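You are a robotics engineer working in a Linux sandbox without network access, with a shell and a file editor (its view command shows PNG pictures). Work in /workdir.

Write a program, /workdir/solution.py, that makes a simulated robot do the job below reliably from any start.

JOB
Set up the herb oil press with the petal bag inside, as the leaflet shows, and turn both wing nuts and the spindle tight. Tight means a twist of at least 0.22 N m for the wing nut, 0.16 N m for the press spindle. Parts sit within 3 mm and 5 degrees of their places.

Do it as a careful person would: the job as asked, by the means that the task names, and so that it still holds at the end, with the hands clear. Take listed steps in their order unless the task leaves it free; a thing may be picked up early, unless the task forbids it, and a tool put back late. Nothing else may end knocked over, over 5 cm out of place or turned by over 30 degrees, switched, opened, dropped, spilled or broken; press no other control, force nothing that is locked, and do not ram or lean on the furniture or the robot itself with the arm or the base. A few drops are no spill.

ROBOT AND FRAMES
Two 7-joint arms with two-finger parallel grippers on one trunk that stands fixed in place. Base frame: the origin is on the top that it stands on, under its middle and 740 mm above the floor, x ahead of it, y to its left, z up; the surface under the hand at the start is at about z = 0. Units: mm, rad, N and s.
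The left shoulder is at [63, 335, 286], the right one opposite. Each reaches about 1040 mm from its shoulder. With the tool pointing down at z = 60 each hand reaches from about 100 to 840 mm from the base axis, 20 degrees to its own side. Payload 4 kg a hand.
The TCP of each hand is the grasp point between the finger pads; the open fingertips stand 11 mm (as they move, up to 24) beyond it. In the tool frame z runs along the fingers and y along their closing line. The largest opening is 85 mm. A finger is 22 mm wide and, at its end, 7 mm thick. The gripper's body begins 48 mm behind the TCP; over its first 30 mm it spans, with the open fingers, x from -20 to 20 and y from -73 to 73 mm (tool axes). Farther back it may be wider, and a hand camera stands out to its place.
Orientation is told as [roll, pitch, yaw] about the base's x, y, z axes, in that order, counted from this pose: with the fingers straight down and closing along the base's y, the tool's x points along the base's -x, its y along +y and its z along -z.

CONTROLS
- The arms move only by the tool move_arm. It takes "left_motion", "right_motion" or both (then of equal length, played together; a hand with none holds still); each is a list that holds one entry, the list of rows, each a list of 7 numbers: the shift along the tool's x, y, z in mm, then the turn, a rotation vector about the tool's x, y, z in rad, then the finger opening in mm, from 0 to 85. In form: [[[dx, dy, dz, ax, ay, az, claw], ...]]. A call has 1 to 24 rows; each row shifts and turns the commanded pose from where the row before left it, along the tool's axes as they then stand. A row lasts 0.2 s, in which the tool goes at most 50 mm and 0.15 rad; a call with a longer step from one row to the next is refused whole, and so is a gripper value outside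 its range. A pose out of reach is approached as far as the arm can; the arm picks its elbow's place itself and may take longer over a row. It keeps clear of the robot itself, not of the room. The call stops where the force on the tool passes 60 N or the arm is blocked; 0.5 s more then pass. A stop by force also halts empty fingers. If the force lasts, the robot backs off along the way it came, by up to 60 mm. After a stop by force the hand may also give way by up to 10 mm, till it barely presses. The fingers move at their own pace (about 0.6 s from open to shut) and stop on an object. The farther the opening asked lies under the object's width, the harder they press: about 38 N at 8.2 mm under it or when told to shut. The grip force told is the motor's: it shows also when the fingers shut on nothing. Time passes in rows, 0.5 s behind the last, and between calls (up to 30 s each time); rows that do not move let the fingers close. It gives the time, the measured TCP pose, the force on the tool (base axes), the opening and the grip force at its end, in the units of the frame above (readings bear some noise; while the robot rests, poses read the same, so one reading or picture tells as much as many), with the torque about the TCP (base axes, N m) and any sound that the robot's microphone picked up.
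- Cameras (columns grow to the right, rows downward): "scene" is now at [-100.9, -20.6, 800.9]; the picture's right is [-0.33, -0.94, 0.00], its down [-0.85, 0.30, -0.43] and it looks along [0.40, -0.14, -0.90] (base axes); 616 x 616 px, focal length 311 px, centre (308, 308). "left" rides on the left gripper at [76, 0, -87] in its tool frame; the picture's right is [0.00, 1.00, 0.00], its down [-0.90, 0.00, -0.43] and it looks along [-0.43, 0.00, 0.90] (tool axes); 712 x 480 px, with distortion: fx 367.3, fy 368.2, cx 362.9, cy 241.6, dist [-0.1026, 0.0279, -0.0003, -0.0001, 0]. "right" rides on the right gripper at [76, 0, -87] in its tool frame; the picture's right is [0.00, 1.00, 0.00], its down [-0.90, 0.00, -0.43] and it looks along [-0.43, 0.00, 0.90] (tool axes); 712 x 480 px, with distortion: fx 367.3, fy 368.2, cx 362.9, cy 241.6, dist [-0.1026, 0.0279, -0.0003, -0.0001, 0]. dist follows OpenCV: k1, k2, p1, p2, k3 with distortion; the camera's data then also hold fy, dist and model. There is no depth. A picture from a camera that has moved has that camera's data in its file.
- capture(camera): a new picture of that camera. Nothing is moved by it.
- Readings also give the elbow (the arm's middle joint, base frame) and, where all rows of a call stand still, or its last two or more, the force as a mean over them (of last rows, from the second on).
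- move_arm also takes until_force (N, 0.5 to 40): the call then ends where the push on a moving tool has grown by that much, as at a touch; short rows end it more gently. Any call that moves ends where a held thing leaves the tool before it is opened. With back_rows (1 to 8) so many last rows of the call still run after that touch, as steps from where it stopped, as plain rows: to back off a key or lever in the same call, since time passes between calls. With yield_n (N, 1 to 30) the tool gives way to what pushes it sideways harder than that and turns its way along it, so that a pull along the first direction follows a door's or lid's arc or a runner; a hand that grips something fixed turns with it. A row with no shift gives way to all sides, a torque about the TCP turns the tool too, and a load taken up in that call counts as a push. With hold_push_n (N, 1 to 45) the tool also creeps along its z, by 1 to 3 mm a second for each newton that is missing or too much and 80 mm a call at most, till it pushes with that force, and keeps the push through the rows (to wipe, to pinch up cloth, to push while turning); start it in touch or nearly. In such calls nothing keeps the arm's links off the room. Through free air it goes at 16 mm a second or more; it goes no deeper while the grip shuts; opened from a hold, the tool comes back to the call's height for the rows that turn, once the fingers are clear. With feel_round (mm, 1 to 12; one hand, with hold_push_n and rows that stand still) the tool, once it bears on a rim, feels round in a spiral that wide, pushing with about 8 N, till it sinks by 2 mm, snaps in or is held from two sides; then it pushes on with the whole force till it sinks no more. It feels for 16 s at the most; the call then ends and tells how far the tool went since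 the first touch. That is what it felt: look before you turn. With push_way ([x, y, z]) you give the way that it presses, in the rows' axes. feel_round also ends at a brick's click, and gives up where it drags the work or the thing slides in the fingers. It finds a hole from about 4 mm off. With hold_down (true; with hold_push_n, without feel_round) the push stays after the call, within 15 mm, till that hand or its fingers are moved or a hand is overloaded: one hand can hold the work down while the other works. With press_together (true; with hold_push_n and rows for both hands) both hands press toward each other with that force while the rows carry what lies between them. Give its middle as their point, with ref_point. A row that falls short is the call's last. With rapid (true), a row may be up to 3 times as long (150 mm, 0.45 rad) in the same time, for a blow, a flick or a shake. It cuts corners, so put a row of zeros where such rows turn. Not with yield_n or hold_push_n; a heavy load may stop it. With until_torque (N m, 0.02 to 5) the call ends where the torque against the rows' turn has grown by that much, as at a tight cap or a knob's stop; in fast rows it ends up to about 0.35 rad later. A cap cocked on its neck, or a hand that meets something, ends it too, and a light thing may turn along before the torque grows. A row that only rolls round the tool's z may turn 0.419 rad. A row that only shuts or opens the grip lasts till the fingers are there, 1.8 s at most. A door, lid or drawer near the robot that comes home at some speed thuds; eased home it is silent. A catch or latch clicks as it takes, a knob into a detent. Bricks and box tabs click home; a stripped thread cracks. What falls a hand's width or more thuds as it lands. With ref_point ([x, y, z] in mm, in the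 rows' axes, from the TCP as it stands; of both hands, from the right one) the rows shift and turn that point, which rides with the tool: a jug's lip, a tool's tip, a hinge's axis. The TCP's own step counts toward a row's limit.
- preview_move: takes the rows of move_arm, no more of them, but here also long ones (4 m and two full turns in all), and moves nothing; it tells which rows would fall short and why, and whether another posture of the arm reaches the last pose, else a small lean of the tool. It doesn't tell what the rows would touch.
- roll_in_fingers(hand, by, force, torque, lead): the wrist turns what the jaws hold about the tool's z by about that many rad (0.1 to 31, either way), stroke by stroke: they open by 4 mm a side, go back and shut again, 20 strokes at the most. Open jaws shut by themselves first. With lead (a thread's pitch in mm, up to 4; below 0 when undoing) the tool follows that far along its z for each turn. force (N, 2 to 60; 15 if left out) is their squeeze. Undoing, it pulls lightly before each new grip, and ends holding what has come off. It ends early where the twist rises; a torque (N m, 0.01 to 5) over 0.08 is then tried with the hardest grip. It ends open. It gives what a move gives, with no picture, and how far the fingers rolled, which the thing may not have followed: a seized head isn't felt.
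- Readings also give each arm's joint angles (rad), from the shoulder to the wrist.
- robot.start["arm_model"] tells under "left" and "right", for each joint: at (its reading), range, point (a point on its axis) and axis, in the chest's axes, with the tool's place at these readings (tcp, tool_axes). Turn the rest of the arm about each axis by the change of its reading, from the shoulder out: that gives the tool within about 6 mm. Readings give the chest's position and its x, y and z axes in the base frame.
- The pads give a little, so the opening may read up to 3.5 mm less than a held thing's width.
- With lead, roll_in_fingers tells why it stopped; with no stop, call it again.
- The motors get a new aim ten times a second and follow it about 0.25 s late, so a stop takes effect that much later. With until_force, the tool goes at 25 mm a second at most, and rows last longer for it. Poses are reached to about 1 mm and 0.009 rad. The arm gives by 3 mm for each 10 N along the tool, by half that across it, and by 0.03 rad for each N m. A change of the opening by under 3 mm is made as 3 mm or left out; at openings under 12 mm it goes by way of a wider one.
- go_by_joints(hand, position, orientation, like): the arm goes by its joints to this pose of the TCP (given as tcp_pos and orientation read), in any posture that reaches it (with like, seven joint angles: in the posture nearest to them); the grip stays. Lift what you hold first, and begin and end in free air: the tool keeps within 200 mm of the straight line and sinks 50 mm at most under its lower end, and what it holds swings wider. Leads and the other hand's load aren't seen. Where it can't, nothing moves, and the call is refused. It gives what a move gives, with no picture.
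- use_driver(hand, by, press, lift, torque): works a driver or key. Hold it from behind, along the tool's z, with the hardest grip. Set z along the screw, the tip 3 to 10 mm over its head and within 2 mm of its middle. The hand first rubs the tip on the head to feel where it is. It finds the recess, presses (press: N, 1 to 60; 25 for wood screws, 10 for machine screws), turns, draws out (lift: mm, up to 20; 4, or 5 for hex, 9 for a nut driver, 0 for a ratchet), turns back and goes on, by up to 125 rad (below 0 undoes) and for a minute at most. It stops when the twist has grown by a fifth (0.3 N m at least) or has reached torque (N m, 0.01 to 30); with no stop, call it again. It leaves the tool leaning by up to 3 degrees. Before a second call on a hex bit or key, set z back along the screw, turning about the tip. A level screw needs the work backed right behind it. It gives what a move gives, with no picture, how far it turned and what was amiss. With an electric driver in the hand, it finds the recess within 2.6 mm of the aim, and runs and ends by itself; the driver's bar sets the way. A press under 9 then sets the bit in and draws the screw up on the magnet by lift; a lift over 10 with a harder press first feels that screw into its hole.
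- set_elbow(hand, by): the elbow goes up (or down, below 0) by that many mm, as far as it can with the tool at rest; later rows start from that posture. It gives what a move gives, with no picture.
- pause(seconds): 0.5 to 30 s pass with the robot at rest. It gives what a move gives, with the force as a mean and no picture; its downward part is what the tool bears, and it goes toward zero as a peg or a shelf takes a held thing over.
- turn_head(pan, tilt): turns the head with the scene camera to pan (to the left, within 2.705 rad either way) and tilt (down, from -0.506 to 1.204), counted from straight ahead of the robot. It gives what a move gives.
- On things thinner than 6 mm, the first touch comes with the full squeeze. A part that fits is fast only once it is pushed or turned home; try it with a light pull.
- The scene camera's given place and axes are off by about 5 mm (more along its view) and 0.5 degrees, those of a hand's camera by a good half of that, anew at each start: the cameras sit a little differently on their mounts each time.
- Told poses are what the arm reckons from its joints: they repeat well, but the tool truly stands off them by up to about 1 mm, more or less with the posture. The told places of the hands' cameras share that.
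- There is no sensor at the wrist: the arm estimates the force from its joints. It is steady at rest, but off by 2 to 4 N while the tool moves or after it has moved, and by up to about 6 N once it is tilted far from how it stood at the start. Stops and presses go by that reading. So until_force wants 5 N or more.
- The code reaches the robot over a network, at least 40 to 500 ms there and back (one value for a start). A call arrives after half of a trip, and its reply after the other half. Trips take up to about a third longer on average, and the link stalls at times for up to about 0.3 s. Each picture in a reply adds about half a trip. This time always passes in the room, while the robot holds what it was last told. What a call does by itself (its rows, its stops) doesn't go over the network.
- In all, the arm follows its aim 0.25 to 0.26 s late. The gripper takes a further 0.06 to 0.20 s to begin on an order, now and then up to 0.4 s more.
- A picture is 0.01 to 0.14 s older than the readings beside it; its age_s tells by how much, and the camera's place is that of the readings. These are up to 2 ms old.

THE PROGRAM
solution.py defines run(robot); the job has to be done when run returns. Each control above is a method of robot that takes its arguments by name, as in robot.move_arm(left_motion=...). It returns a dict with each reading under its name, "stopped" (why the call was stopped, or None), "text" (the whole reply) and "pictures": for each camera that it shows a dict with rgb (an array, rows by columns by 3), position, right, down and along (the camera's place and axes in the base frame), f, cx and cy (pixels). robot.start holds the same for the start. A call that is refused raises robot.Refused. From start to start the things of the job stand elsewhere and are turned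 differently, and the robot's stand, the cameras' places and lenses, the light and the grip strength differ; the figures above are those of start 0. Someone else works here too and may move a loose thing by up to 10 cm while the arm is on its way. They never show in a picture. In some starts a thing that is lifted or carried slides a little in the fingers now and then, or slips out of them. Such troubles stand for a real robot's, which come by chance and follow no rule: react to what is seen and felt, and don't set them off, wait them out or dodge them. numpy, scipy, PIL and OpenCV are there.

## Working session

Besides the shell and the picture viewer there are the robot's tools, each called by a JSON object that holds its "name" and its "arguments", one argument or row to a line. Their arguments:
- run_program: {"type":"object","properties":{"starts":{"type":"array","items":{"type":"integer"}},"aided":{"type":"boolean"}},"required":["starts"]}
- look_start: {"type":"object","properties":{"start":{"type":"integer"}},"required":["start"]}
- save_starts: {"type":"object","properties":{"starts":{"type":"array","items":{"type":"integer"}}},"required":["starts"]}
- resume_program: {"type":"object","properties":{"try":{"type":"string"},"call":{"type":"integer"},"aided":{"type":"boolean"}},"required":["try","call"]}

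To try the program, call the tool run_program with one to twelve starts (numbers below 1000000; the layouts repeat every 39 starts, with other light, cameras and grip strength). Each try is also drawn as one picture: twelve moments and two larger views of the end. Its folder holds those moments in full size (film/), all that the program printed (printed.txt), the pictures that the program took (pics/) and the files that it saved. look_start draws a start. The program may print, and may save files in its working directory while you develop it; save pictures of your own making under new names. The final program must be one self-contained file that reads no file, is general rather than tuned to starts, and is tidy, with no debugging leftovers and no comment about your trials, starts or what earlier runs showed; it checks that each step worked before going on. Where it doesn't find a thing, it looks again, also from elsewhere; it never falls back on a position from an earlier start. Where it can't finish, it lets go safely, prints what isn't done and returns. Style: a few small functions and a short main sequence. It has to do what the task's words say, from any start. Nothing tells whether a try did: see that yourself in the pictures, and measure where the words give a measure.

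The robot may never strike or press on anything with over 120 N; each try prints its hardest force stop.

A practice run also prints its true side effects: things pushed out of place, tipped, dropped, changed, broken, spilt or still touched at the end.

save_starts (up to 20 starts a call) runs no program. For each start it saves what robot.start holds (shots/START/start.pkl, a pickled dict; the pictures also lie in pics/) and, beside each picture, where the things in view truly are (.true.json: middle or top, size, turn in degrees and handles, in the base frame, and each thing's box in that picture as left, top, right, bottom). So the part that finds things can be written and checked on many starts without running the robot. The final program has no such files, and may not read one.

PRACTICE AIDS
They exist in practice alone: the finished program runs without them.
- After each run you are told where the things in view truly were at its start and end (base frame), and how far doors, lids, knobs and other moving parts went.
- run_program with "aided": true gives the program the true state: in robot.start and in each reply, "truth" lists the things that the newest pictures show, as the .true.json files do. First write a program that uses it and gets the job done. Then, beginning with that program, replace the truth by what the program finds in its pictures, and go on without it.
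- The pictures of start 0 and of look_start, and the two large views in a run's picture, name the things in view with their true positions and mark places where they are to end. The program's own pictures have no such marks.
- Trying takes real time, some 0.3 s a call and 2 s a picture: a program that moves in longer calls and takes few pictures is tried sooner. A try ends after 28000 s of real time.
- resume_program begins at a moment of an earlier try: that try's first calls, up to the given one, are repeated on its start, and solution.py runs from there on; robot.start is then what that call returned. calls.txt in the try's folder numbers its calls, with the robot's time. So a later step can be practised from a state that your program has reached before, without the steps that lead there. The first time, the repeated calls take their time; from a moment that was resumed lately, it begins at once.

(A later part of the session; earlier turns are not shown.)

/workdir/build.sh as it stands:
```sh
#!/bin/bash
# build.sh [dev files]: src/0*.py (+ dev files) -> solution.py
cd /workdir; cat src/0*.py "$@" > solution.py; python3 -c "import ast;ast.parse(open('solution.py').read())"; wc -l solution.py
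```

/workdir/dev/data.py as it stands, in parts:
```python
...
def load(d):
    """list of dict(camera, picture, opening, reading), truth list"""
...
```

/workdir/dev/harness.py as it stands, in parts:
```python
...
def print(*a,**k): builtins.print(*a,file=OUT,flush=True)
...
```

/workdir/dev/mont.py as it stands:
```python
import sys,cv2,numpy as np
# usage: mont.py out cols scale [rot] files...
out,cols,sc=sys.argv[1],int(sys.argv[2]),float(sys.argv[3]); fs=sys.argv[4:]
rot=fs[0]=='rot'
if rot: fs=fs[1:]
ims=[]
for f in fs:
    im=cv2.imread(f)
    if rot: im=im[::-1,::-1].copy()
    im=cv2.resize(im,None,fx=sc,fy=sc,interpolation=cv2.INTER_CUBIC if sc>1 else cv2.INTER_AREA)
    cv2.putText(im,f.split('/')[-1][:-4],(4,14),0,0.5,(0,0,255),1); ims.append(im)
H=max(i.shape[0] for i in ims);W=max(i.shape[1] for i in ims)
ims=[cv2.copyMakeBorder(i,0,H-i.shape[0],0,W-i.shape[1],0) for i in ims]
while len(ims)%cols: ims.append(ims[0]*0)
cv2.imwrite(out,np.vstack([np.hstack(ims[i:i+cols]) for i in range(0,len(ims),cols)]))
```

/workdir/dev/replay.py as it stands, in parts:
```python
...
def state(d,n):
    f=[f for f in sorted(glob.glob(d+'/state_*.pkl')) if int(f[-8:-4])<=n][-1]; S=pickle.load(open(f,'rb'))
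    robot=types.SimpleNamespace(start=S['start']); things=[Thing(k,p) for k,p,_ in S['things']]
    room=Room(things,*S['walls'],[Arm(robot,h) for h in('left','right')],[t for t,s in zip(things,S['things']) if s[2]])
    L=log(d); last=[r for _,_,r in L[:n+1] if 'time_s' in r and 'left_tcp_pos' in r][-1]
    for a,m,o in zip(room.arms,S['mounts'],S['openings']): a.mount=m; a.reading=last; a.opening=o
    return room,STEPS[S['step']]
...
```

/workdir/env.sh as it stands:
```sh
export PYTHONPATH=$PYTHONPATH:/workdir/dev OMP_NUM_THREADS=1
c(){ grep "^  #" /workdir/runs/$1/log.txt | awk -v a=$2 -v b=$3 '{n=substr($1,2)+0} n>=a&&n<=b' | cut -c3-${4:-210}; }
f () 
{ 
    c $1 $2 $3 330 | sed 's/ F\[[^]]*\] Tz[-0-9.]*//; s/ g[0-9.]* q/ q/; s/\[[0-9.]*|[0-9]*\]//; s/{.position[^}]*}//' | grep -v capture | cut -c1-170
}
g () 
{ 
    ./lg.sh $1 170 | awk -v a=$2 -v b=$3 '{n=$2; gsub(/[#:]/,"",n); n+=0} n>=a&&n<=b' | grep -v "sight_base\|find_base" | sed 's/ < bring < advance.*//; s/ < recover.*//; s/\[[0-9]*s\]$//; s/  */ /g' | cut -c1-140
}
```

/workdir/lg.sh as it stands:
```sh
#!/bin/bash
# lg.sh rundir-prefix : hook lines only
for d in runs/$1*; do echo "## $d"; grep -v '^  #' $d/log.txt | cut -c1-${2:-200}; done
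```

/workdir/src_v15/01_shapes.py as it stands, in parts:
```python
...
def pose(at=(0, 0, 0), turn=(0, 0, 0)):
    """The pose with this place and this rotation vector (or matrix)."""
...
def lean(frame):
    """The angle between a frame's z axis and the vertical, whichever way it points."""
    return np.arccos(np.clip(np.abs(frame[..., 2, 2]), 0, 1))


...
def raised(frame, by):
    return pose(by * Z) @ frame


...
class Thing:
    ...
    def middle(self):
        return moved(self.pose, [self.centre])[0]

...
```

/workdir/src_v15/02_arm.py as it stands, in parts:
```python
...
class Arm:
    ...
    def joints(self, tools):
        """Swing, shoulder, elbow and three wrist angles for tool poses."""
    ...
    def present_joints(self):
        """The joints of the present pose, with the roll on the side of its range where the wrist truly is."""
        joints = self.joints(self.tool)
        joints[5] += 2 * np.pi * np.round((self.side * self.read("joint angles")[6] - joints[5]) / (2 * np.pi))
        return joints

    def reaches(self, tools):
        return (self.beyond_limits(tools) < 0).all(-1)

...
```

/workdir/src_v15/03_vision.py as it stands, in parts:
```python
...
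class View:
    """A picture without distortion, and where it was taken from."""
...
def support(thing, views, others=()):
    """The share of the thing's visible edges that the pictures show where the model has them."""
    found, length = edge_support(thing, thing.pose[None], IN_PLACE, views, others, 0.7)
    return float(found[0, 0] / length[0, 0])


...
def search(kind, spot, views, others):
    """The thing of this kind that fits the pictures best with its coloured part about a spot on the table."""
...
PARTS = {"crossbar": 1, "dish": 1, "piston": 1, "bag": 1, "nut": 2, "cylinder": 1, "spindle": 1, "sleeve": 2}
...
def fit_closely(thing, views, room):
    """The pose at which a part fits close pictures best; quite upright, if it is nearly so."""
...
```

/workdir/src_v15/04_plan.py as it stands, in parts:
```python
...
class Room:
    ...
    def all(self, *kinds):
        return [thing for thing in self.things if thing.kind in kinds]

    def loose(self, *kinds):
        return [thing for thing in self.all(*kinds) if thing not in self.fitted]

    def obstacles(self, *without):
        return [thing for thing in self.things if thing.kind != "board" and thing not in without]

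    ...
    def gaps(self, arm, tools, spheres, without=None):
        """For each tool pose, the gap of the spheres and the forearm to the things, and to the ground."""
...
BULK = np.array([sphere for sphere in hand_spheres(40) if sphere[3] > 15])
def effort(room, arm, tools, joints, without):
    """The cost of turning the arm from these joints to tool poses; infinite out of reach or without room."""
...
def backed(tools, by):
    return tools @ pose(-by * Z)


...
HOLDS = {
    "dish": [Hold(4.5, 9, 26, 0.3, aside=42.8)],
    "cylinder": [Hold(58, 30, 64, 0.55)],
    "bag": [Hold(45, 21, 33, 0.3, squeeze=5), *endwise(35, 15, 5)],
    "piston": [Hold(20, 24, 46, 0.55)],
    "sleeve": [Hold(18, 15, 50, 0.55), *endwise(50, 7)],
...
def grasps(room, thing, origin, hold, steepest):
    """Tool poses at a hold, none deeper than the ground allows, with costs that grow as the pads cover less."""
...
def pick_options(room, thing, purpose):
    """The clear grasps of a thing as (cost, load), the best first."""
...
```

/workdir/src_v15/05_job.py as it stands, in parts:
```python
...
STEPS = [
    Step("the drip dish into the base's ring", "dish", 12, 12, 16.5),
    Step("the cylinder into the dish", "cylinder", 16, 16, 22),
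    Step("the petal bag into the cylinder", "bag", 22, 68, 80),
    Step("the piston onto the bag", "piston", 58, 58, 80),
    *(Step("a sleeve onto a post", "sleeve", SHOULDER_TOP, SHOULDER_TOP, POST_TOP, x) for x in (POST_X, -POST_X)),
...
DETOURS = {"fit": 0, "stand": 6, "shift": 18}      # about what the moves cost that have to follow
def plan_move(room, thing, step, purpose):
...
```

View /workdir/runs/045_start4005/film.png

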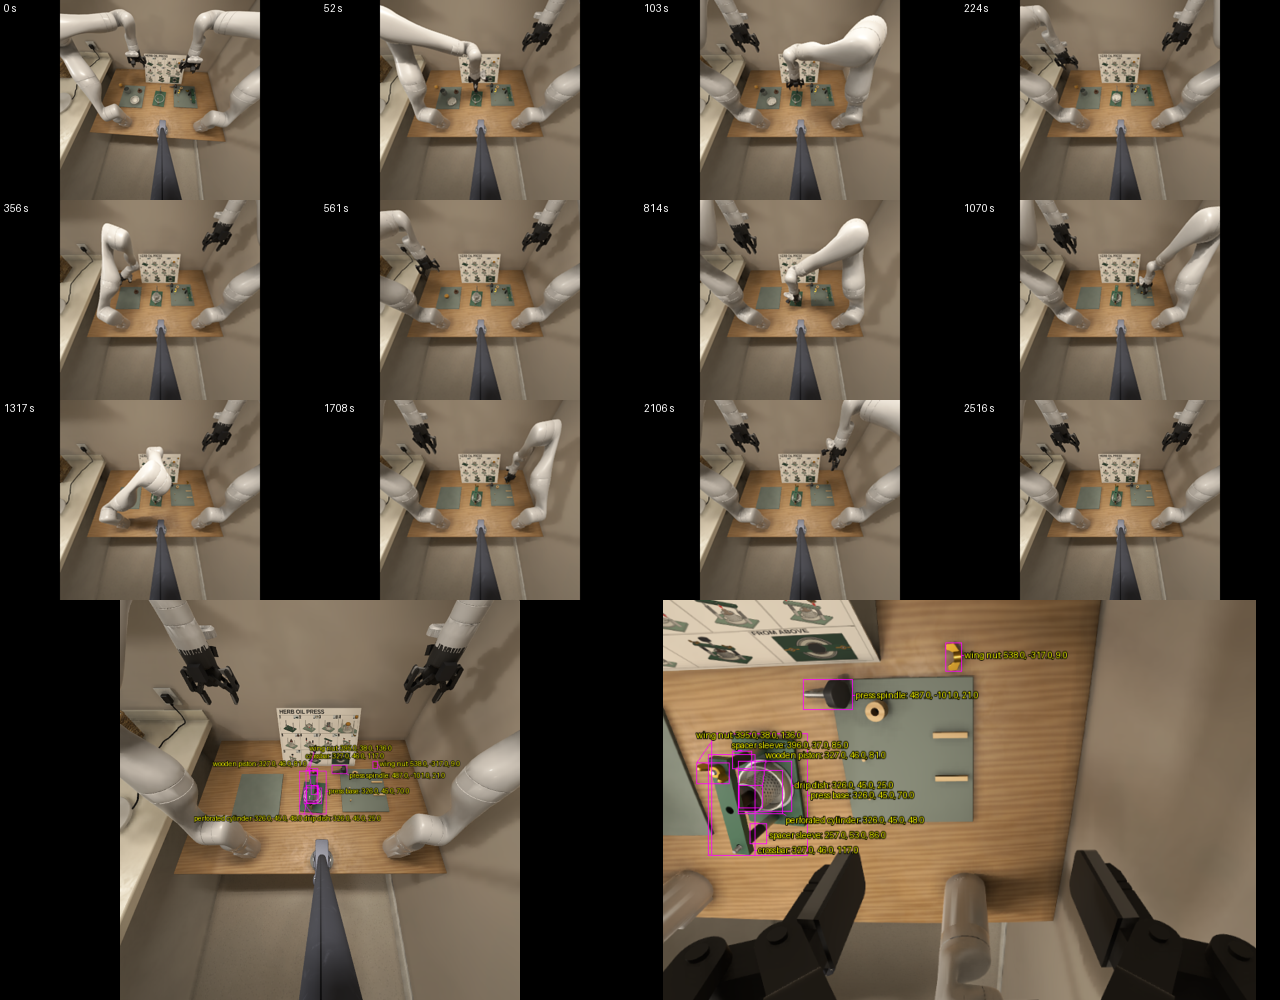

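```bash
cd /workdir && . ./env.sh && cat dev/caps.py dev/pics.sh; wc -l runs/045_start4005/calls.txt; tail -3 runs/045_start4005/calls.txt | cut -c1-300; cat dev/resume.py
```

```text
"""caps.py RUN a b: capture calls of an unhooked run with the tool's place"""
import sys,glob,json,numpy as np
d='runs/'+sys.argv[1]; a,b=map(int,sys.argv[2:4]); L=[l.split() for l in open(d+'/calls.txt')]; caps=[l for l in L if len(l)>3 and l[3]=='capture']
fs=sorted([f for f in glob.glob(d+'/pics/*.json') if '/000_' not in f and 'true' not in f],key=lambda f:int(f.split('/')[-1].split('_')[0]))
T=np.array([[0,1,0],[-.9,0,-.43],[-.43,0,.9]]).T; out=[]
for c,f in zip(caps,fs):
    if a<=int(c[0])<=b:
        j=json.load(open(f)); R=np.c_[j['right'],j['down'],j['along']]@np.linalg.inv(T); p=(np.array(j['position'])-R@[76,0,-87]).round().astype(int)
        out.append(f"{c[0]}{f.split('_')[-1][0]}({p[0]},{p[1]},{p[2]})")
print(' '.join(out))
#!/bin/bash
# pics.sh RUN cols scale call... : montage of the pictures of these capture calls -> v/a.png
d=runs/$1; c=$2; s=$3; shift 3; fs=""
for n in "$@"; do k=$(awk -v n=$n '$4=="capture"{i++} $1==n{print i}' $d/calls.txt); fs="$fs $d/pics/$(ls $d/pics | grep png | grep -v '^000_' | sort -n | sed -n ${k}p)"; done
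python dev/mont.py v/a.png $c $s $fs
1248 runs/045_start4005/calls.txt
1246 2514.0 s move_arm
1247 2515.0 s move_arm
1248 2516.0 s move_arm

def restored(robot,path):
    import types
    S=pickle.load(open(path,'rb')); things=[Thing(k,p) for k,p,_ in S['things']]
    arms=[Arm(types.SimpleNamespace(start=S['start']),h) for h in('left','right')]
    room=Room(things,*S['walls'],arms,[t for t,s in zip(things,S['things']) if s[2]])
    for a,m,o in zip(arms,S['mounts'],S['openings']):
        a.robot=robot; a.mount=m; a.opening=o
        a.reading=robot.start if 'left_tcp_pos' in robot.start else robot.pause(seconds=0.5)
    return room,S['step']
def resume_run(robot,path,count=99,body=None):
    R[0]=Log(robot)
    try:
        room,first=restored(R[0],path)
        if body: return body(room)
        for step in STEPS[first:first+count]: carry_out(room,step)
        clear_hands(room)
    except Exception: say(traceback.format_exc()); builtins.print('CRASH',traceback.format_exc()[-300:])
```

```bash
cd /workdir && . ./env.sh && python dev/caps.py 045_start4005 380 900 | fold -w 220; awk '$1%50==0{printf "%s:%s ",$1,$2}' runs/045_start4005/calls.txt
```

```text
386r(258,52,216) 393r(258,53,152) 395r(357,-246,139) 399r(400,-298,153) 401r(374,-309,84) 408r(329,45,193) 415r(328,45,178) 417r(409,-162,65) 419r(412,-157,66) 421r(420,-168,80) 430r(542,-320,56) 438r(532,-321,56) 443r(5
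52,-322,57) 449r(539,-315,72) 457r(542,-320,56) 468r(427,-264,66) 471r(447,-264,65) 476r(442,-269,80) 483r(395,-225,63) 491r(392,-238,64) 494r(384,-220,65) 498r(404,-190,68) 505r(387,-214,62) 511r(433,162,48) 529l(328,45
,259) 531l(327,45,259) 534l(362,284,311) 537l(453,337,313) 540l(362,389,312) 546r(377,-273,312) 550r(444,-192,312) 555r(342,-174,312) 561r(409,-287,312) 566r(482,-212,311) 571r(380,-187,312) 576l(438,164,61) 578l(456,151
,61) 581l(453,162,69) 589l(397,38,196) 596l(396,37,202) 638l(397,37,198) 644r(529,-317,60) 649r(548,-309,60) 652r(533,-325,72) 661r(542,-321,58) 669r(549,-310,55) 674r(530,-318,56) 677r(545,-325,73) 684r(542,-319,57) 693
r(531,-322,57) 700r(551,-321,57) 706r(540,-314,72) 713r(542,-320,56) 723r(531,-322,58) 728r(552,-323,59) 733r(541,-316,71) 742r(542,-320,57) 750r(530,-322,56) 755r(551,-323,56) 760r(538,-316,72) 767r(541,-320,56) 777r(53
1,-322,57) 782r(552,-322,58) 787r(545,-313,72) 795r(544,-319,56) 804r(531,-323,58) 809r(552,-323,59) 814r(539,-316,72) 821r(543,-319,56) 829r(530,-321,56) 834r(551,-322,58) 840r(540,-316,71) 847r(541,-319,56) 855r(530,-3
21,56) 860r(551,-322,56) 871l(326,46,259) 873l(327,46,259) 876l(363,285,312) 879l(453,337,313) 882l(362,388,312) 888r(409,-287,312) 892r(482,-212,311) 895r(381,-187,312)
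50:106.4 100:218.9 150:321.3 200:416.1 250:517.4 300:623.3 350:721.2 400:831.2 450:962.2 500:1095.5 550:1190.7 600:1280.5 650:1424.7 700:1501.7 750:1585.8 800:1667.3 850:1754.3 900:1849.7 950:1947.0 1000:2042.0 1050:2140.4 1100:2231.1 1150:2330.4 1200:2423.3 
```

```bash
cd /workdir && . ./env.sh && dev/pics.sh 045_start4005 4 0.55 417 421 430 438 449 457 644 652 661 669 677 684 && ./build.sh dev/hooks.py
```

```text
1976 solution.py
```

View /workdir/v/a.png

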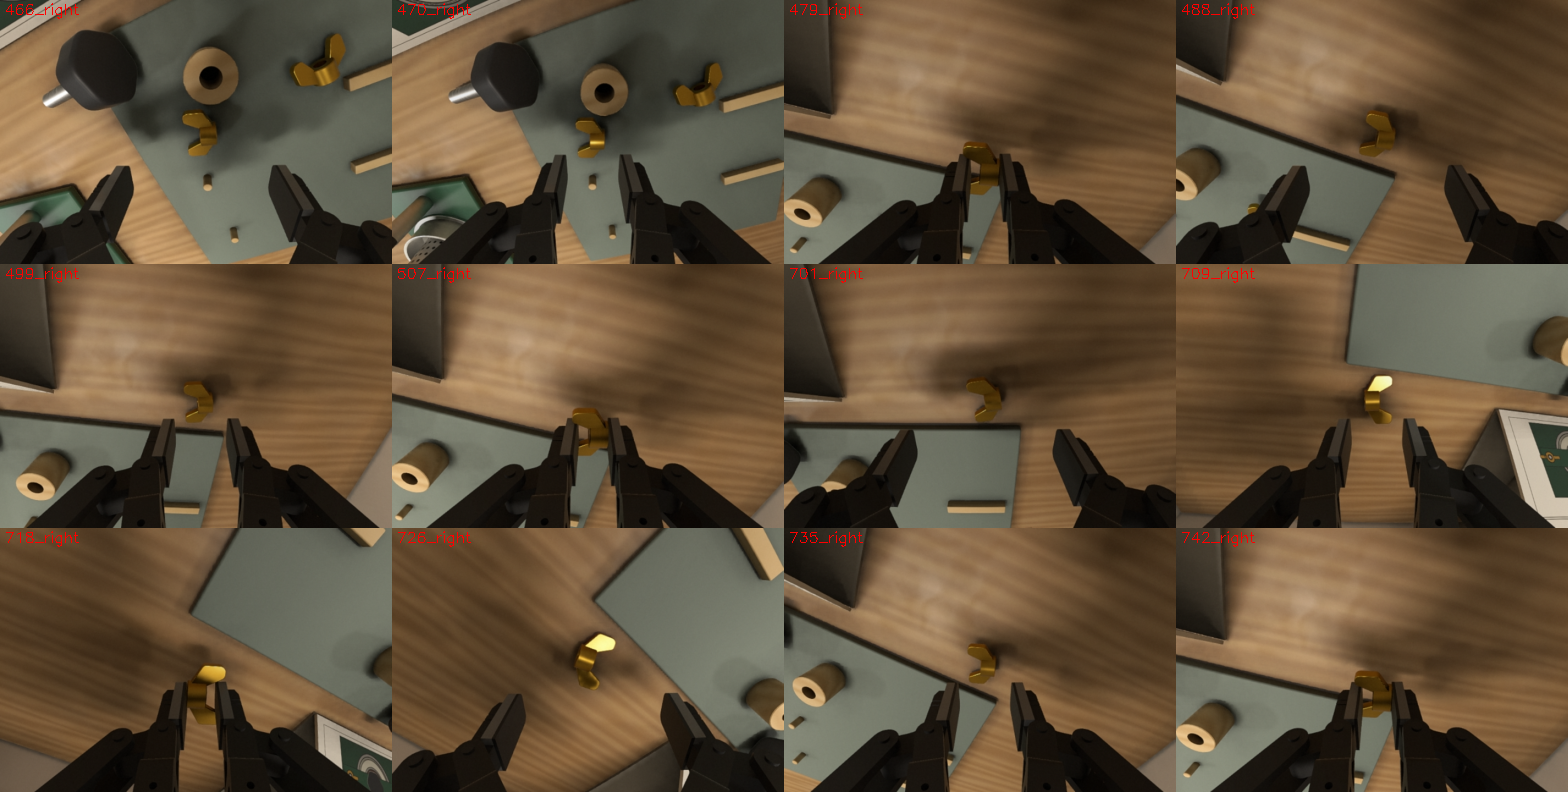

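{"name": "run_program", "arguments": {
  "starts": [4005],
  "aided": true
}}

```text
start 4005: the program ran to its end; ended at 1693 s after 746 calls; force stops 0; side effects: none; picture: runs/046_start4005/film.png
truly, at the start (base frame, mm): press base middle [326.0, 45.0, 70.0], turned -6.0 degrees; drip dish middle [281.0, 297.0, 22.0], turned -90.0 degrees; perforated cylinder middle [384.0, 393.0, 41.0], turned -6.0 degrees; petal bag middle [465.0, 496.0, 23.0], turned -5.0 degrees; wooden piston middle [402.0, 269.0, 32.0], turned -70.0 degrees; crossbar middle [373.0, -308.0, 24.0], turned 0.0 degrees; spacer sleeve middle [387.0, -270.0, 34.0], turned -178.0 degrees; spacer sleeve middle [402.0, -123.0, 34.0], turned -179.0 degrees; wing nut middle [435.0, -259.0, 18.0], turned 103.0 degrees; wing nut middle [419.0, -166.0, 18.0], turned 163.0 degrees; press spindle middle [483.0, -100.0, 21.0], turned 85.0 degrees; screw board middle [373.0, -228.0, 19.0], turned -90.0 degrees; press leaflet middle [631.0, 12.0, 133.0], turned -90.0 degrees; dish board middle [341.0, 337.0, 5.0], turned -90.0 degrees
truly, at the end (base frame, mm): press base middle [326.0, 45.0, 70.0], turned -6.0 degrees; drip dish middle [326.0, 45.0, 25.0], turned -141.0 degrees; perforated cylinder middle [326.0, 46.0, 48.0], turned -52.0 degrees; wooden piston middle [325.0, 46.0, 81.0], turned -113.0 degrees; crossbar middle [326.0, 46.0, 117.0], turned -6.0 degrees; spacer sleeve middle [257.0, 53.0, 85.0], turned -138.0 degrees; spacer sleeve middle [396.0, 37.0, 85.0], turned -159.0 degrees; wing nut middle [395.0, 38.0, 136.0], turned 78.0 degrees; wing nut middle [256.0, 53.0, 136.0], turned -147.0 degrees; press spindle middle [326.0, 46.0, 147.0], turned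 -86.0 degrees
The press is set up; both wing nuts and the spindle are tight.
```

```bash
cd /workdir && . ./env.sh && g 046_start4005 380 700 | cut -c1-150 | head -70; ls runs/046_start4005/state_*
```

```text
look_again #414 nut[ 436 -260 19] nut[360 -77 8] spi[ 482 -100 21] 
next_move #414 nut stand 31 right w41.5/57.5 tilt 29>60 to [ 390. -228. 9.] 
inspect #420 nut [ 436. -260. 18.] err[ 1. -0.6 0.3] t90/90 moved 0.8 sup 0.86 
next_move #420 nut stand 33 right w41.5/57.5 tilt 31>60 to [420. 252. 9.] 
pick #427 op 42.0 [ 437. -260. 63.] err[ 0.7 -0.7 0.3] t90/90 
check_grasp #432 [420. 253. 50.] err[ 0.9 -1.3 0.6] t0/2 sup 0.71 SLID [-0. -0. -0.] [-0. 0. 0.] 
lower #436 calls 4 off [0.2 0.3 1.4] F[ 0.8 -0.1 -0.2] [420. 252. 22.] err[ 0.2 -1.7 0.6] t0/2 
next_move #438 nut fit 4 left w18/34 tilt 0>0 to [396. 37. 132.] 
TROUBLE #448: the nut is not where it was @ inspect
look_again #486 nut[360 -77 8] spi[ 482 -100 21] nut[437 338 20] 
next_move #486 nut fit 4 left w18/34 tilt 6>0 to [396. 37. 132.] 
inspect #494 nut [437. 339. 20.] err[ 1.2 -0.1 -1. ] t0/0 moved 0.6 sup 0.83 
next_move #494 nut fit 4 left w18/34 tilt 0>0 to [396. 37. 132.] 
pick #503 op 18.0 [437. 339. 65.] err[ 0.5 -0.2 -0.7] t0/1 
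check_grasp #505 [396. 37. 180.] err[ 0.3 -1.5 -0.5] t0/1 sup 0.67 SLID [0. 0. 0.] [-0. -0. 0.] 
lower #509 calls 4 off [-0.2 -0.6 0.2] F[ 1.8 -3.9 2. ] [396. 37. 143.] err[ 0.8 -1.3 -0.1] t0/0 
confirm #512 [396. 38. 142.] err[ 0.8 -0.5 -0.6] t0/0 local [0.1 0.4 0. ] 
twist_rises #551 True calls 7 T 0.58 
turn_nut #552 calls 36 
confirm #554 [396. 37. 136.] err[ 1.1 -0.7 -0.3] t0/0 local [0.3 0.3 0. ] 
carry_out #554 ==== nut done t=1165.9 real=1010 
next_move #554 nut shift 28 left w18/34 tilt 1>1 to [409. 249. 19.] 
inspect #560 nut [360. -78. 8.] err[-0. -0.7 -0.5] t91/90 moved 0.7 sup 0.84 
next_move #560 nut shift 28 left w18/34 tilt 2>2 to [409. 249. 18.] 
pick #566 op 19.9 [360. -78. 54.] err[ 0.2 -0.7 -0.4] t91/90 
check_grasp #568 [421. 252. 48.] err[ 1.5 -0. 0.1] t90/90 sup 0.81 SLID [-0. 0. 0.] [ 0. -0. 0.] 
lower #572 calls 4 off [-0.1 -0.5 0.1] F[ 0.6 -1.1 2.7] [420. 252. 18.] err[ 0.9 -0.5 -0.2] t90/90 
next_move #574 nut stand 20 left w41.5/57.5 tilt 46>45 to [420. 252. 9.] 
inspect #578 nut [420. 252. 18.] err[ 0.5 -0.1 -0.1] t92/90 moved 0.6 sup 0.90 
next_move #578 nut stand 22 left w41.5/57.5 tilt 47>45 to [420. 252. 9.] 
pick #587 op 42.0 [419. 252. 63.] err[ 0.1 -0.1 -0.5] t92/90 
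check_grasp #592 [420. 252. 51.] err[ 1.1 -0.4 -0. ] t0/2 sup 0.88 SLID [0. 0. 0.] [-0. 0. -0.] 
lower #596 calls 4 off [ 0.8 -0.2 0.3] F[ 1.2 -1. 3.2] [421. 252. 20.] err[ 0.7 -0.2 -0.5] t0/0 
next_move #598 nut fit 5 left w18/34 tilt 0>0 to [257. 53. 131.] 
inspect #605 nut [421. 252. 21.] err[ 0.6 0.3 -0.3] t0/0 moved 0.6 sup 0.90 
next_move #605 nut fit 4 left w18/34 tilt 0>0 to [257. 53. 131.] 
pick #612 op 18.0 [420. 252. 66.] err[ 0.5 -0.2 -0.1] t0/0 
check_grasp #614 [255. 54. 181.] err[ 0.4 -0.5 -0.2] t0/0 sup 0.78 SLID [ 0. -0. 0.] [-0. -0. -0.] 
lower #618 calls 4 off [-0.4 0.5 0.9] F[ 1.4 -2.6 3.5] [256. 53. 143.] err[0.3 0. 0.4] t0/0 
confirm #621 [257. 53. 143.] err[ 0.6 -0.1 -0.3] t0/0 local [-0. 0.3 0. ] 
twist_rises #661 True calls 7 T 0.57 
turn_nut #662 calls 36 
confirm #664 [256. 53. 136.] err[ 0.1 -0.4 -0.1] t0/0 local [-1. -0.2 0. ] 
carry_out #664 ==== nut done t=1430.8 real=1251 
next_move #664 spindle stand 12 right w45/61 tilt 37>30 to [ 458. -189. 9.] 
inspect #672 holder [ 458.4 -188.4 22.9] t0 moved 0.4 sup 0.90 
inspect #676 spindle [ 487. -101. 21.] err[0.4 0.3 0.1] t66/67 moved 5.2 sup 0.70 
next_move #676 spindle stand 12 right w45/61 tilt 36>30 to [ 458. -188. 9.] 
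pick #687 op 45.6 [ 487. -101. 66.] err[-0.4 0.3 0. ] t66/67 
check_grasp #694 [ 459. -189. 107.] err[-0.2 -0.9 -0.7] t0/0 sup 0.69 SLID [0. 0. 0.] [-0. 0. 0.] 
lower #698 calls 4 off [ 0.5 -0.7 1.2] F[-0.7 -0.2 0.9] [ 459. -189. 51.] err[-0.1 -0.1 -0.4] t0/1 
next_move #700 spindle fit 2 right w45/61 tilt 0>0 to [327. 45. 121.] 
runs/046_start4005/state_0051.pkl
runs/046_start4005/state_0076.pkl
runs/046_start4005/state_0128.pkl
runs/046_start4005/state_0153.pkl
runs/046_start4005/state_0185.pkl
runs/046_start4005/state_0196.pkl
runs/046_start4005/state_0233.pkl
runs/046_start4005/state_0259.pkl
runs/046_start4005/state_0285.pkl
runs/046_start4005/state_0310.pkl
runs/046_start4005/state_0336.pkl
runs/046_start4005/state_0414.pkl
runs/046_start4005/state_0438.pkl
runs/046_start4005/state_0486.pkl
runs/046_start4005/state_0512.pkl
runs/046_start4005/state_0554.pkl
runs/046_start4005/state_0574.pkl
runs/046_start4005/state_0598.pkl
runs/046_start4005/state_0621.pkl
runs/046_start4005/state_0664.pkl
runs/046_start4005/state_0700.pkl
runs/046_start4005/state_0728.pkl
```

```bash
cd /workdir && . ./env.sh && cat dev/lib.py | head -30; cat > /tmp/e2.py <<'E'
from replay import *
import time
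d='runs/046_start4005'
room,step=state(d,336); step=STEPS[7]
print(room.back,room.right,room.left,[(t.kind,t.middle.round()) for t in room.loose(*PARTS,'leaflet')])
room2,_=state(d,414)
room.fitted.append(room.all('crossbar')[0]); room.all('crossbar')[0].pose=room2.all('crossbar')[0].pose
for a in room.arms: a.reading=room2.arms[0].reading
def show(m): return f"{m.purpose} {m.cost:.1f} "+(f"{m.load.arm.name} w{m.load.hold.width} tilt {np.degrees(lean(m.load.origin@m.load.grasp)):.0f}>{np.degrees(lean(m.place@m.load.grasp)):.0f} to {m.place[:3,3].round()} axis {m.place[:3,2].round(1)}" if m.load else '')
for nut in room.loose('nut'):
    print(nut.middle.round(),nut.pose[:3,2].round(2))
    for p in DETOURS:
        t=time.time(); m=plan_move(room,nut,step,p); print('  ',show(m),f'{time.time()-t:.1f}s')
    old=nut.pose
    for k in range(2):
        nut.pose=m.place
        for p in ('stand','shift'):
            t=time.time(); m=plan_move(room,nut,step,p); print('     then',show(m),f'{time.time()-t:.1f}s')
    nut.pose=old
E
python /tmp/e2.py
```

```text
"""dev: the program's sources as a module, plus drawing"""
import glob,sys,time
sys.path.insert(0,'/workdir/dev')
exec(compile(''.join(open(f).read() for f in sorted(glob.glob('/workdir/src/0*.py'))),'/tmp/lib_src.py','exec'))
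open('/tmp/lib_src.py','w').write(''.join(open(f).read() for f in sorted(glob.glob('/workdir/src/0*.py'))))
from data import load,surveys,log
np.set_printoptions(precision=2,suppress=True,linewidth=200); cv2.setNumThreads(1)
def tool_of(r,h): return pose(r[h+'_tcp_pos'],Rotation.from_euler('xyz',r[h+'_orientation']).as_matrix())@DOWN
def views_of(shots,mounts):
    return [View(s['picture'],mounts.get(s['camera']),None if s['camera']=='scene' else hand_model(tool_of(s['reading'],s['camera']),s['reading'][s['camera']+'_opening'])) for s in shots]
def draw(view,things,focus=None,size=300,others=(),label='',half=None):
    if focus is None: s=1; c=view.size/2; W,H=view.size
    else:
        c=view.project(focus.middle); h=half or np.linalg.norm(view.slopes(focus.middle),2)*focus.radius*1.15; s=size/2/h; W=H=size
    M=np.array([[s,0,W/2-s*c[0]],[0,s,H/2-s*c[1]]]); im=cv2.warpAffine(view.smooth[...,::-1].copy(),M,(int(W),int(H)),flags=cv2.INTER_CUBIC)
    im=(255*(np.clip(im,0,255)/255.)**.75).astype('u1')
    for t in things:
        P,n,w=seen_edges(t,t.pose[None],view,[o for o in others if o is not t])
        for p in view.project(P[w>0])@M[:,:2].T+M[:,2]: cv2.circle(im,(int(p[0]*4),int(p[1]*4)),3,(255,0,255),-1,cv2.LINE_AA,2)
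    cv2.putText(im,label,(2,12),0,.42,(0,0,0),3);cv2.putText(im,label,(2,12),0,.42,(0,255,255),1)
    return im
def sheet(ims,cols,out='/workdir/v/a.png'):
    ims=list(ims); H=max(i.shape[0] for i in ims);W=max(i.shape[1] for i in ims)
    ims=[cv2.copyMakeBorder(i,0,H-i.shape[0],0,W-i.shape[1],0) for i in ims]
    while len(ims)%cols: ims.append(ims[0]*0)
    cv2.imwrite(out,np.vstack([np.hstack(ims[i:i+cols]) for i in range(0,len(ims),cols)]))
738.0 -538.0 640.0 [('leaflet', array([634.,  11., 132.])), ('nut', array([ 436., -260.,   19.])), ('nut', array([ 419., -167.,   19.])), ('spindle', array([ 482., -100.,   21.]))]
[ 436. -260.   19.] [0.98 0.19 0.03]
   fit inf  0.0s
   stand 32.7 right w41.5 tilt 29>60 to [420. 252.   9.] axis [0. 0. 1.] 0.6s
   shift 32.5 right w41.5 tilt 8>8 to [ 543. -329.    9.] axis [-0.3  1.   0. ] 13.3s
     then stand 31.0 right w41.5 tilt 38>52 to [420. 252.   9.] axis [0. 0. 1.] 2.0s
     then shift 28.3 right w18 tilt 4>4 to [ 543. -329.    9.] axis [-0.3  1.   0. ] 9.6s
     then stand 31.0 right w41.5 tilt 38>52 to [420. 252.   9.] axis [0. 0. 1.] 2.1s
     then shift 28.3 right w18 tilt 4>4 to [ 543. -329.    9.] axis [-0.3  1.   0. ] 9.1s
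[ 419. -167.   19.] [ 0.31  0.95 -0.02]
   fit inf  0.0s
   stand inf  1.3s
   shift 30.2 right w18 tilt 1>0 to [414. -88.   9.] axis [0.5 0.9 0. ] 5.5s
     then stand 31.5 left w41.5 tilt 23>68 to [420. 312.   9.] axis [0. 0. 1.] 0.9s
     then shift 28.9 left w18 tilt 0>0 to [409. 249.  18.] axis [1.  0.3 0. ] 12.0s
     then stand 19.7 left w41.5 tilt 46>45 to [420. 252.   9.] axis [0. 0. 1.] 1.7s
     then shift 25.9 left w18 tilt 0>0 to [409. 249.  18.] axis [1.  0.3 0. ] 2.8s
```

```bash
cd /workdir && . ./env.sh && cat > /tmp/e3.py <<'E'
from replay import *
import time,json
d='runs/046_start4005'
room,step=state(d,554); step=STEPS[8]
def show(m): return f"{m.purpose} {m.cost:.1f} "+(f"{m.load.arm.name} w{m.load.hold.width} tilt {np.degrees(lean(m.load.origin@m.load.grasp)):.0f}>{np.degrees(lean(m.place@m.load.grasp)):.0f} to {m.place[:3,3].round()} axis {m.place[:3,2].round(1)}" if m.load else '')
def uview(n,run='runs/045_start4005'):
    L=[l.split() for l in open(run+'/calls.txt')]; caps=[int(l[0]) for l in L if len(l)>3 and l[3]=='capture']
    fs=sorted([f for f in glob.glob(run+'/pics/*.json') if '/000_' not in f and 'true' not in f],key=lambda f:int(f.split('/')[-1].split('_')[0]))
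    f=fs[caps.index(n)]; p=json.load(open(f)); p['rgb']=cv2.imread(f[:-4]+'png')[...,::-1].copy()
    return View(p,room.arms['left' not in f].mount)
nut=room.loose('nut')[0]
for a,b in ((644,649),(669,674),(693,700),(723,728),(750,755),(777,782),(804,809),(829,834),(855,860)):
    vs=[uview(a),uview(b)]
    nut.pose=pose((540,-320,9),np.pi/2*X); nut.pose=search('nut',np.array([540,-320,10.]),vs,room.obstacles(nut)).pose
    nut.pose=fit_closely(nut,vs,room)
    print(a,nut.middle.round(1),nut.pose[:3,2].round(2),'roll',nut.pose[2,0].round(2),f'{support(nut,vs):.2f}',show(plan_move(room,nut,step,'stand')),len(pick_options(room,nut,'stand')))
E
python /tmp/e3.py
```

```text
644 [ 536.  -318.    10.1] [-0.18  0.98  0.08] roll -0.21 0.83 stand inf  0
669 [ 539.7 -318.8   10.8] [-0.42  0.91  0.08] roll -0.37 0.81 stand inf  0
693 [ 540.7 -318.6    9.8] [-0.19  0.98 -0.09] roll -0.26 0.80 stand inf  0
723 [ 539.6 -319.     9.3] [-0.16  0.98 -0.08] roll -0.26 0.82 stand inf  0
750 [ 539.4 -318.8    9.7] [-0.14  0.99 -0.08] roll -0.29 0.82 stand inf  0
777 [ 539.6 -317.7    9.8] [-0.17  0.98 -0.09] roll -0.27 0.82 stand inf  0
804 [ 539.4 -318.8   10.1] [-0.13  0.99 -0.08] roll -0.27 0.84 stand inf  0
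829 [ 539.5 -318.1    9.6] [-0.12  0.99 -0.07] roll -0.27 0.83 stand inf  0
855 [ 538.7 -317.9   10. ] [-0.09  0.99 -0.08] roll -0.28 0.83 stand inf  0
```

```bash
cd /workdir && . ./env.sh && cat >> /tmp/e3.py <<'E'
print(room.back,room.right,[(t.kind,t.middle.round()) for t in room.obstacles(nut) if np.linalg.norm(t.middle-nut.middle)<450])
arm=room.arms[1]; hold=HOLDS['nut'][1]
for roll in (0,0.55):
    frame=nut.pose@pose(turn=roll*Z*np.sign(nut.pose[2,1]))
    tools,costs=grasps(room,nut,frame,hold,1.2); print('roll',frame[2,0].round(2),len(tools),np.unique(np.degrees(lean(tools)).round()))
    e=effort(room,arm,tools,arm.present_joints(),nut); print(' reach',arm.reaches(tools).sum(),arm.reaches(backed(tools,45)).sum(),arm.reaches(raised(tools,45)).sum(),np.isfinite(e).sum(),e.min())
    print(arm.joints(tools[::len(tools)//6]).round(2)); print(room.gaps(arm,tools[::len(tools)//6],BULK,nut))
E
sed -i 's/for a,b in ((644.*/for a,b in ((855,860),):/' /tmp/e3.py; python /tmp/e3.py
```

```text
855 [ 538.7 -317.9   10. ] [-0.09  0.99 -0.08] roll -0.28 0.83 stand inf  0
738.0 -538.0 [('base', array([326.,  45.,  70.])), ('leaflet', array([634.,  12., 132.])), ('crossbar', array([326.,  46., 118.])), ('dish', array([327.,  46.,  25.])), ('bag', array([327.,  45.,  40.])), ('spindle', array([ 482., -100.,   21.])), ('sleeve', array([396.,  36.,  86.])), ('cylinder', array([326.,  46.,  48.])), ('piston', array([326.,  46.,  81.])), ('pegs', array([ 357., -245.,   16.])), ('holder', array([ 458., -189.,   23.])), ('nut', array([396.,  37., 136.]))]
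roll -0.28 262 [18. 21. 26. 28. 29. 33. 35. 41. 42. 48. 49. 56. 63. 64. 71. 72.]
 reach 8 8 8 6 2.319601404633174
[[ 0.37  0.78  1.9  -0.95  0.64  2.7 ]
 [ 0.3   2.37  0.   -2.41  2.51  1.99]
 [ 0.46  2.37  0.   -2.11  2.35  1.97]
 [ 0.26  2.45  0.   -2.65  2.44  1.79]
 [ 0.44  2.32  0.   -2.07  2.44 -1.02]
 [ 0.39  2.4   0.   -2.28  2.38 -1.22]
 [ 0.61  1.82  0.85 -1.26  2.11 -0.48]]
(array([ 25.  , -32.86, -13.21, -24.11, -14.28,  -9.81, -29.74]), array([  56.19, -306.03, -274.25, -326.49, -263.85, -295.14, -135.64]))
roll 0.26 270 [18. 21. 26. 27. 29. 33. 34. 41. 42. 48. 49. 56. 63. 64. 71.]
 reach 6 6 6 3 4.625274196234127
[[ 0.31  0.93  1.49 -0.48  1.06  2.07]
 [ 0.36  2.3   0.41 -2.29  2.49  1.99]
 [ 0.51  2.14  0.43 -1.72  2.38  2.34]
 [ 0.26  2.39  0.28 -2.57  2.47 -1.29]
 [ 0.5   2.16  0.55 -1.83  2.41 -0.91]
 [ 0.39  2.4   0.   -2.28  2.38 -1.22]]
(array([  6.13, -18.7 , -34.86, -37.57, -41.7 ,  -9.81]), array([  65.69, -320.46, -239.06, -339.59, -278.  , -295.14]))
```

```bash
cd /workdir && . ./env.sh && for d in runs/043_* runs/044_*; do r=${d#runs/}; echo -n "${r#*start}: "; ./lg.sh $r 170 | awk '/^ *next_move/{m=substr($3,1,3)":"$4$5} /^ *pick /{if(m!~/fit/)printf "%s ",m} /TROUBLE/{printf "! "}'; echo; done
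```

```text
3001: nut:shift29 nut:stand20 nut:shift30 nut:stand23 ! nut:shift33 nut:stand31 ! spi:stand22 ! spi:stand18 
3002: ! ! ! ! bag:shift28 bag:stand26 nut:shift30 ! nut:shift31 ! nut:stand24 spi:stand19 
3003: nut:stand26 spi:stand18 
3004: bag:stand24 sle:stand26 ! ! spi:stand18 
3005: ! ! ! ! nut:stand29 ! spi:stand12 
3006: nut:shift37 ! ! nut:shift41 nut:stand29 spi:stand14 
3007: ! ! pis:stand28 sle:shift31 sle:stand21 ! sle:shift40 ! nut:stand26 spi:stand14 
3008: nut:stand26 nut:shift33 ! nut:stand27 spi:stand17 
3009: nut:stand26 nut:shift34 nut:shift32 nut:stand29 spi:stand18 
3010: nut:stand28 nut:stand28 spi:stand19 
3011: sle:shift30 sle:stand22 nut:shift33 nut:stand24 spi:stand25 ! 
3012: ! ! sle:stand23 ! nut:stand24 ! nut:stand14 nut:shift33 nut:stand20 spi:stand18 
3013: ! nut:shift30 ! nut:stand24 spi:stand16 
3014: dis:stand15 sle:stand30 ! nut:shift32 nut:stand27 nut:shift32 nut:stand30 spi:stand19 
3015: ! nut:stand21 spi:stand17 
3016: nut:stand22 nut:stand28 ! ! ! ! ! ! ! ! ! ! ! ! ! ! spi:stand23 ! ! ! spi:shift25 spi:stand25 
3017: ! nut:stand24 ! nut:stand23 ! ! ! ! ! ! ! ! nut:shift28 nut:shift32 nut:stand31 ! ! ! nut:shift35 nut:stand34 ! spi:stand19 ! 
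3018: spi:stand14 
3019: nut:stand28 
3020: ! sle:stand23 nut:stand23 spi:stand13 
3021: ! nut:shift34 nut:stand24 spi:shift30 spi:stand13 
3022: ! ! spi:stand18 
3023: ! nut:shift28 nut:stand25 spi:shift28 nut:stand24 spi:stand13 
3024: ! pis:shift30 pis:shift31 pis:shift35 pis:stand33 sle:stand26 nut:shift31 nut:stand27 spi:stand14 
```

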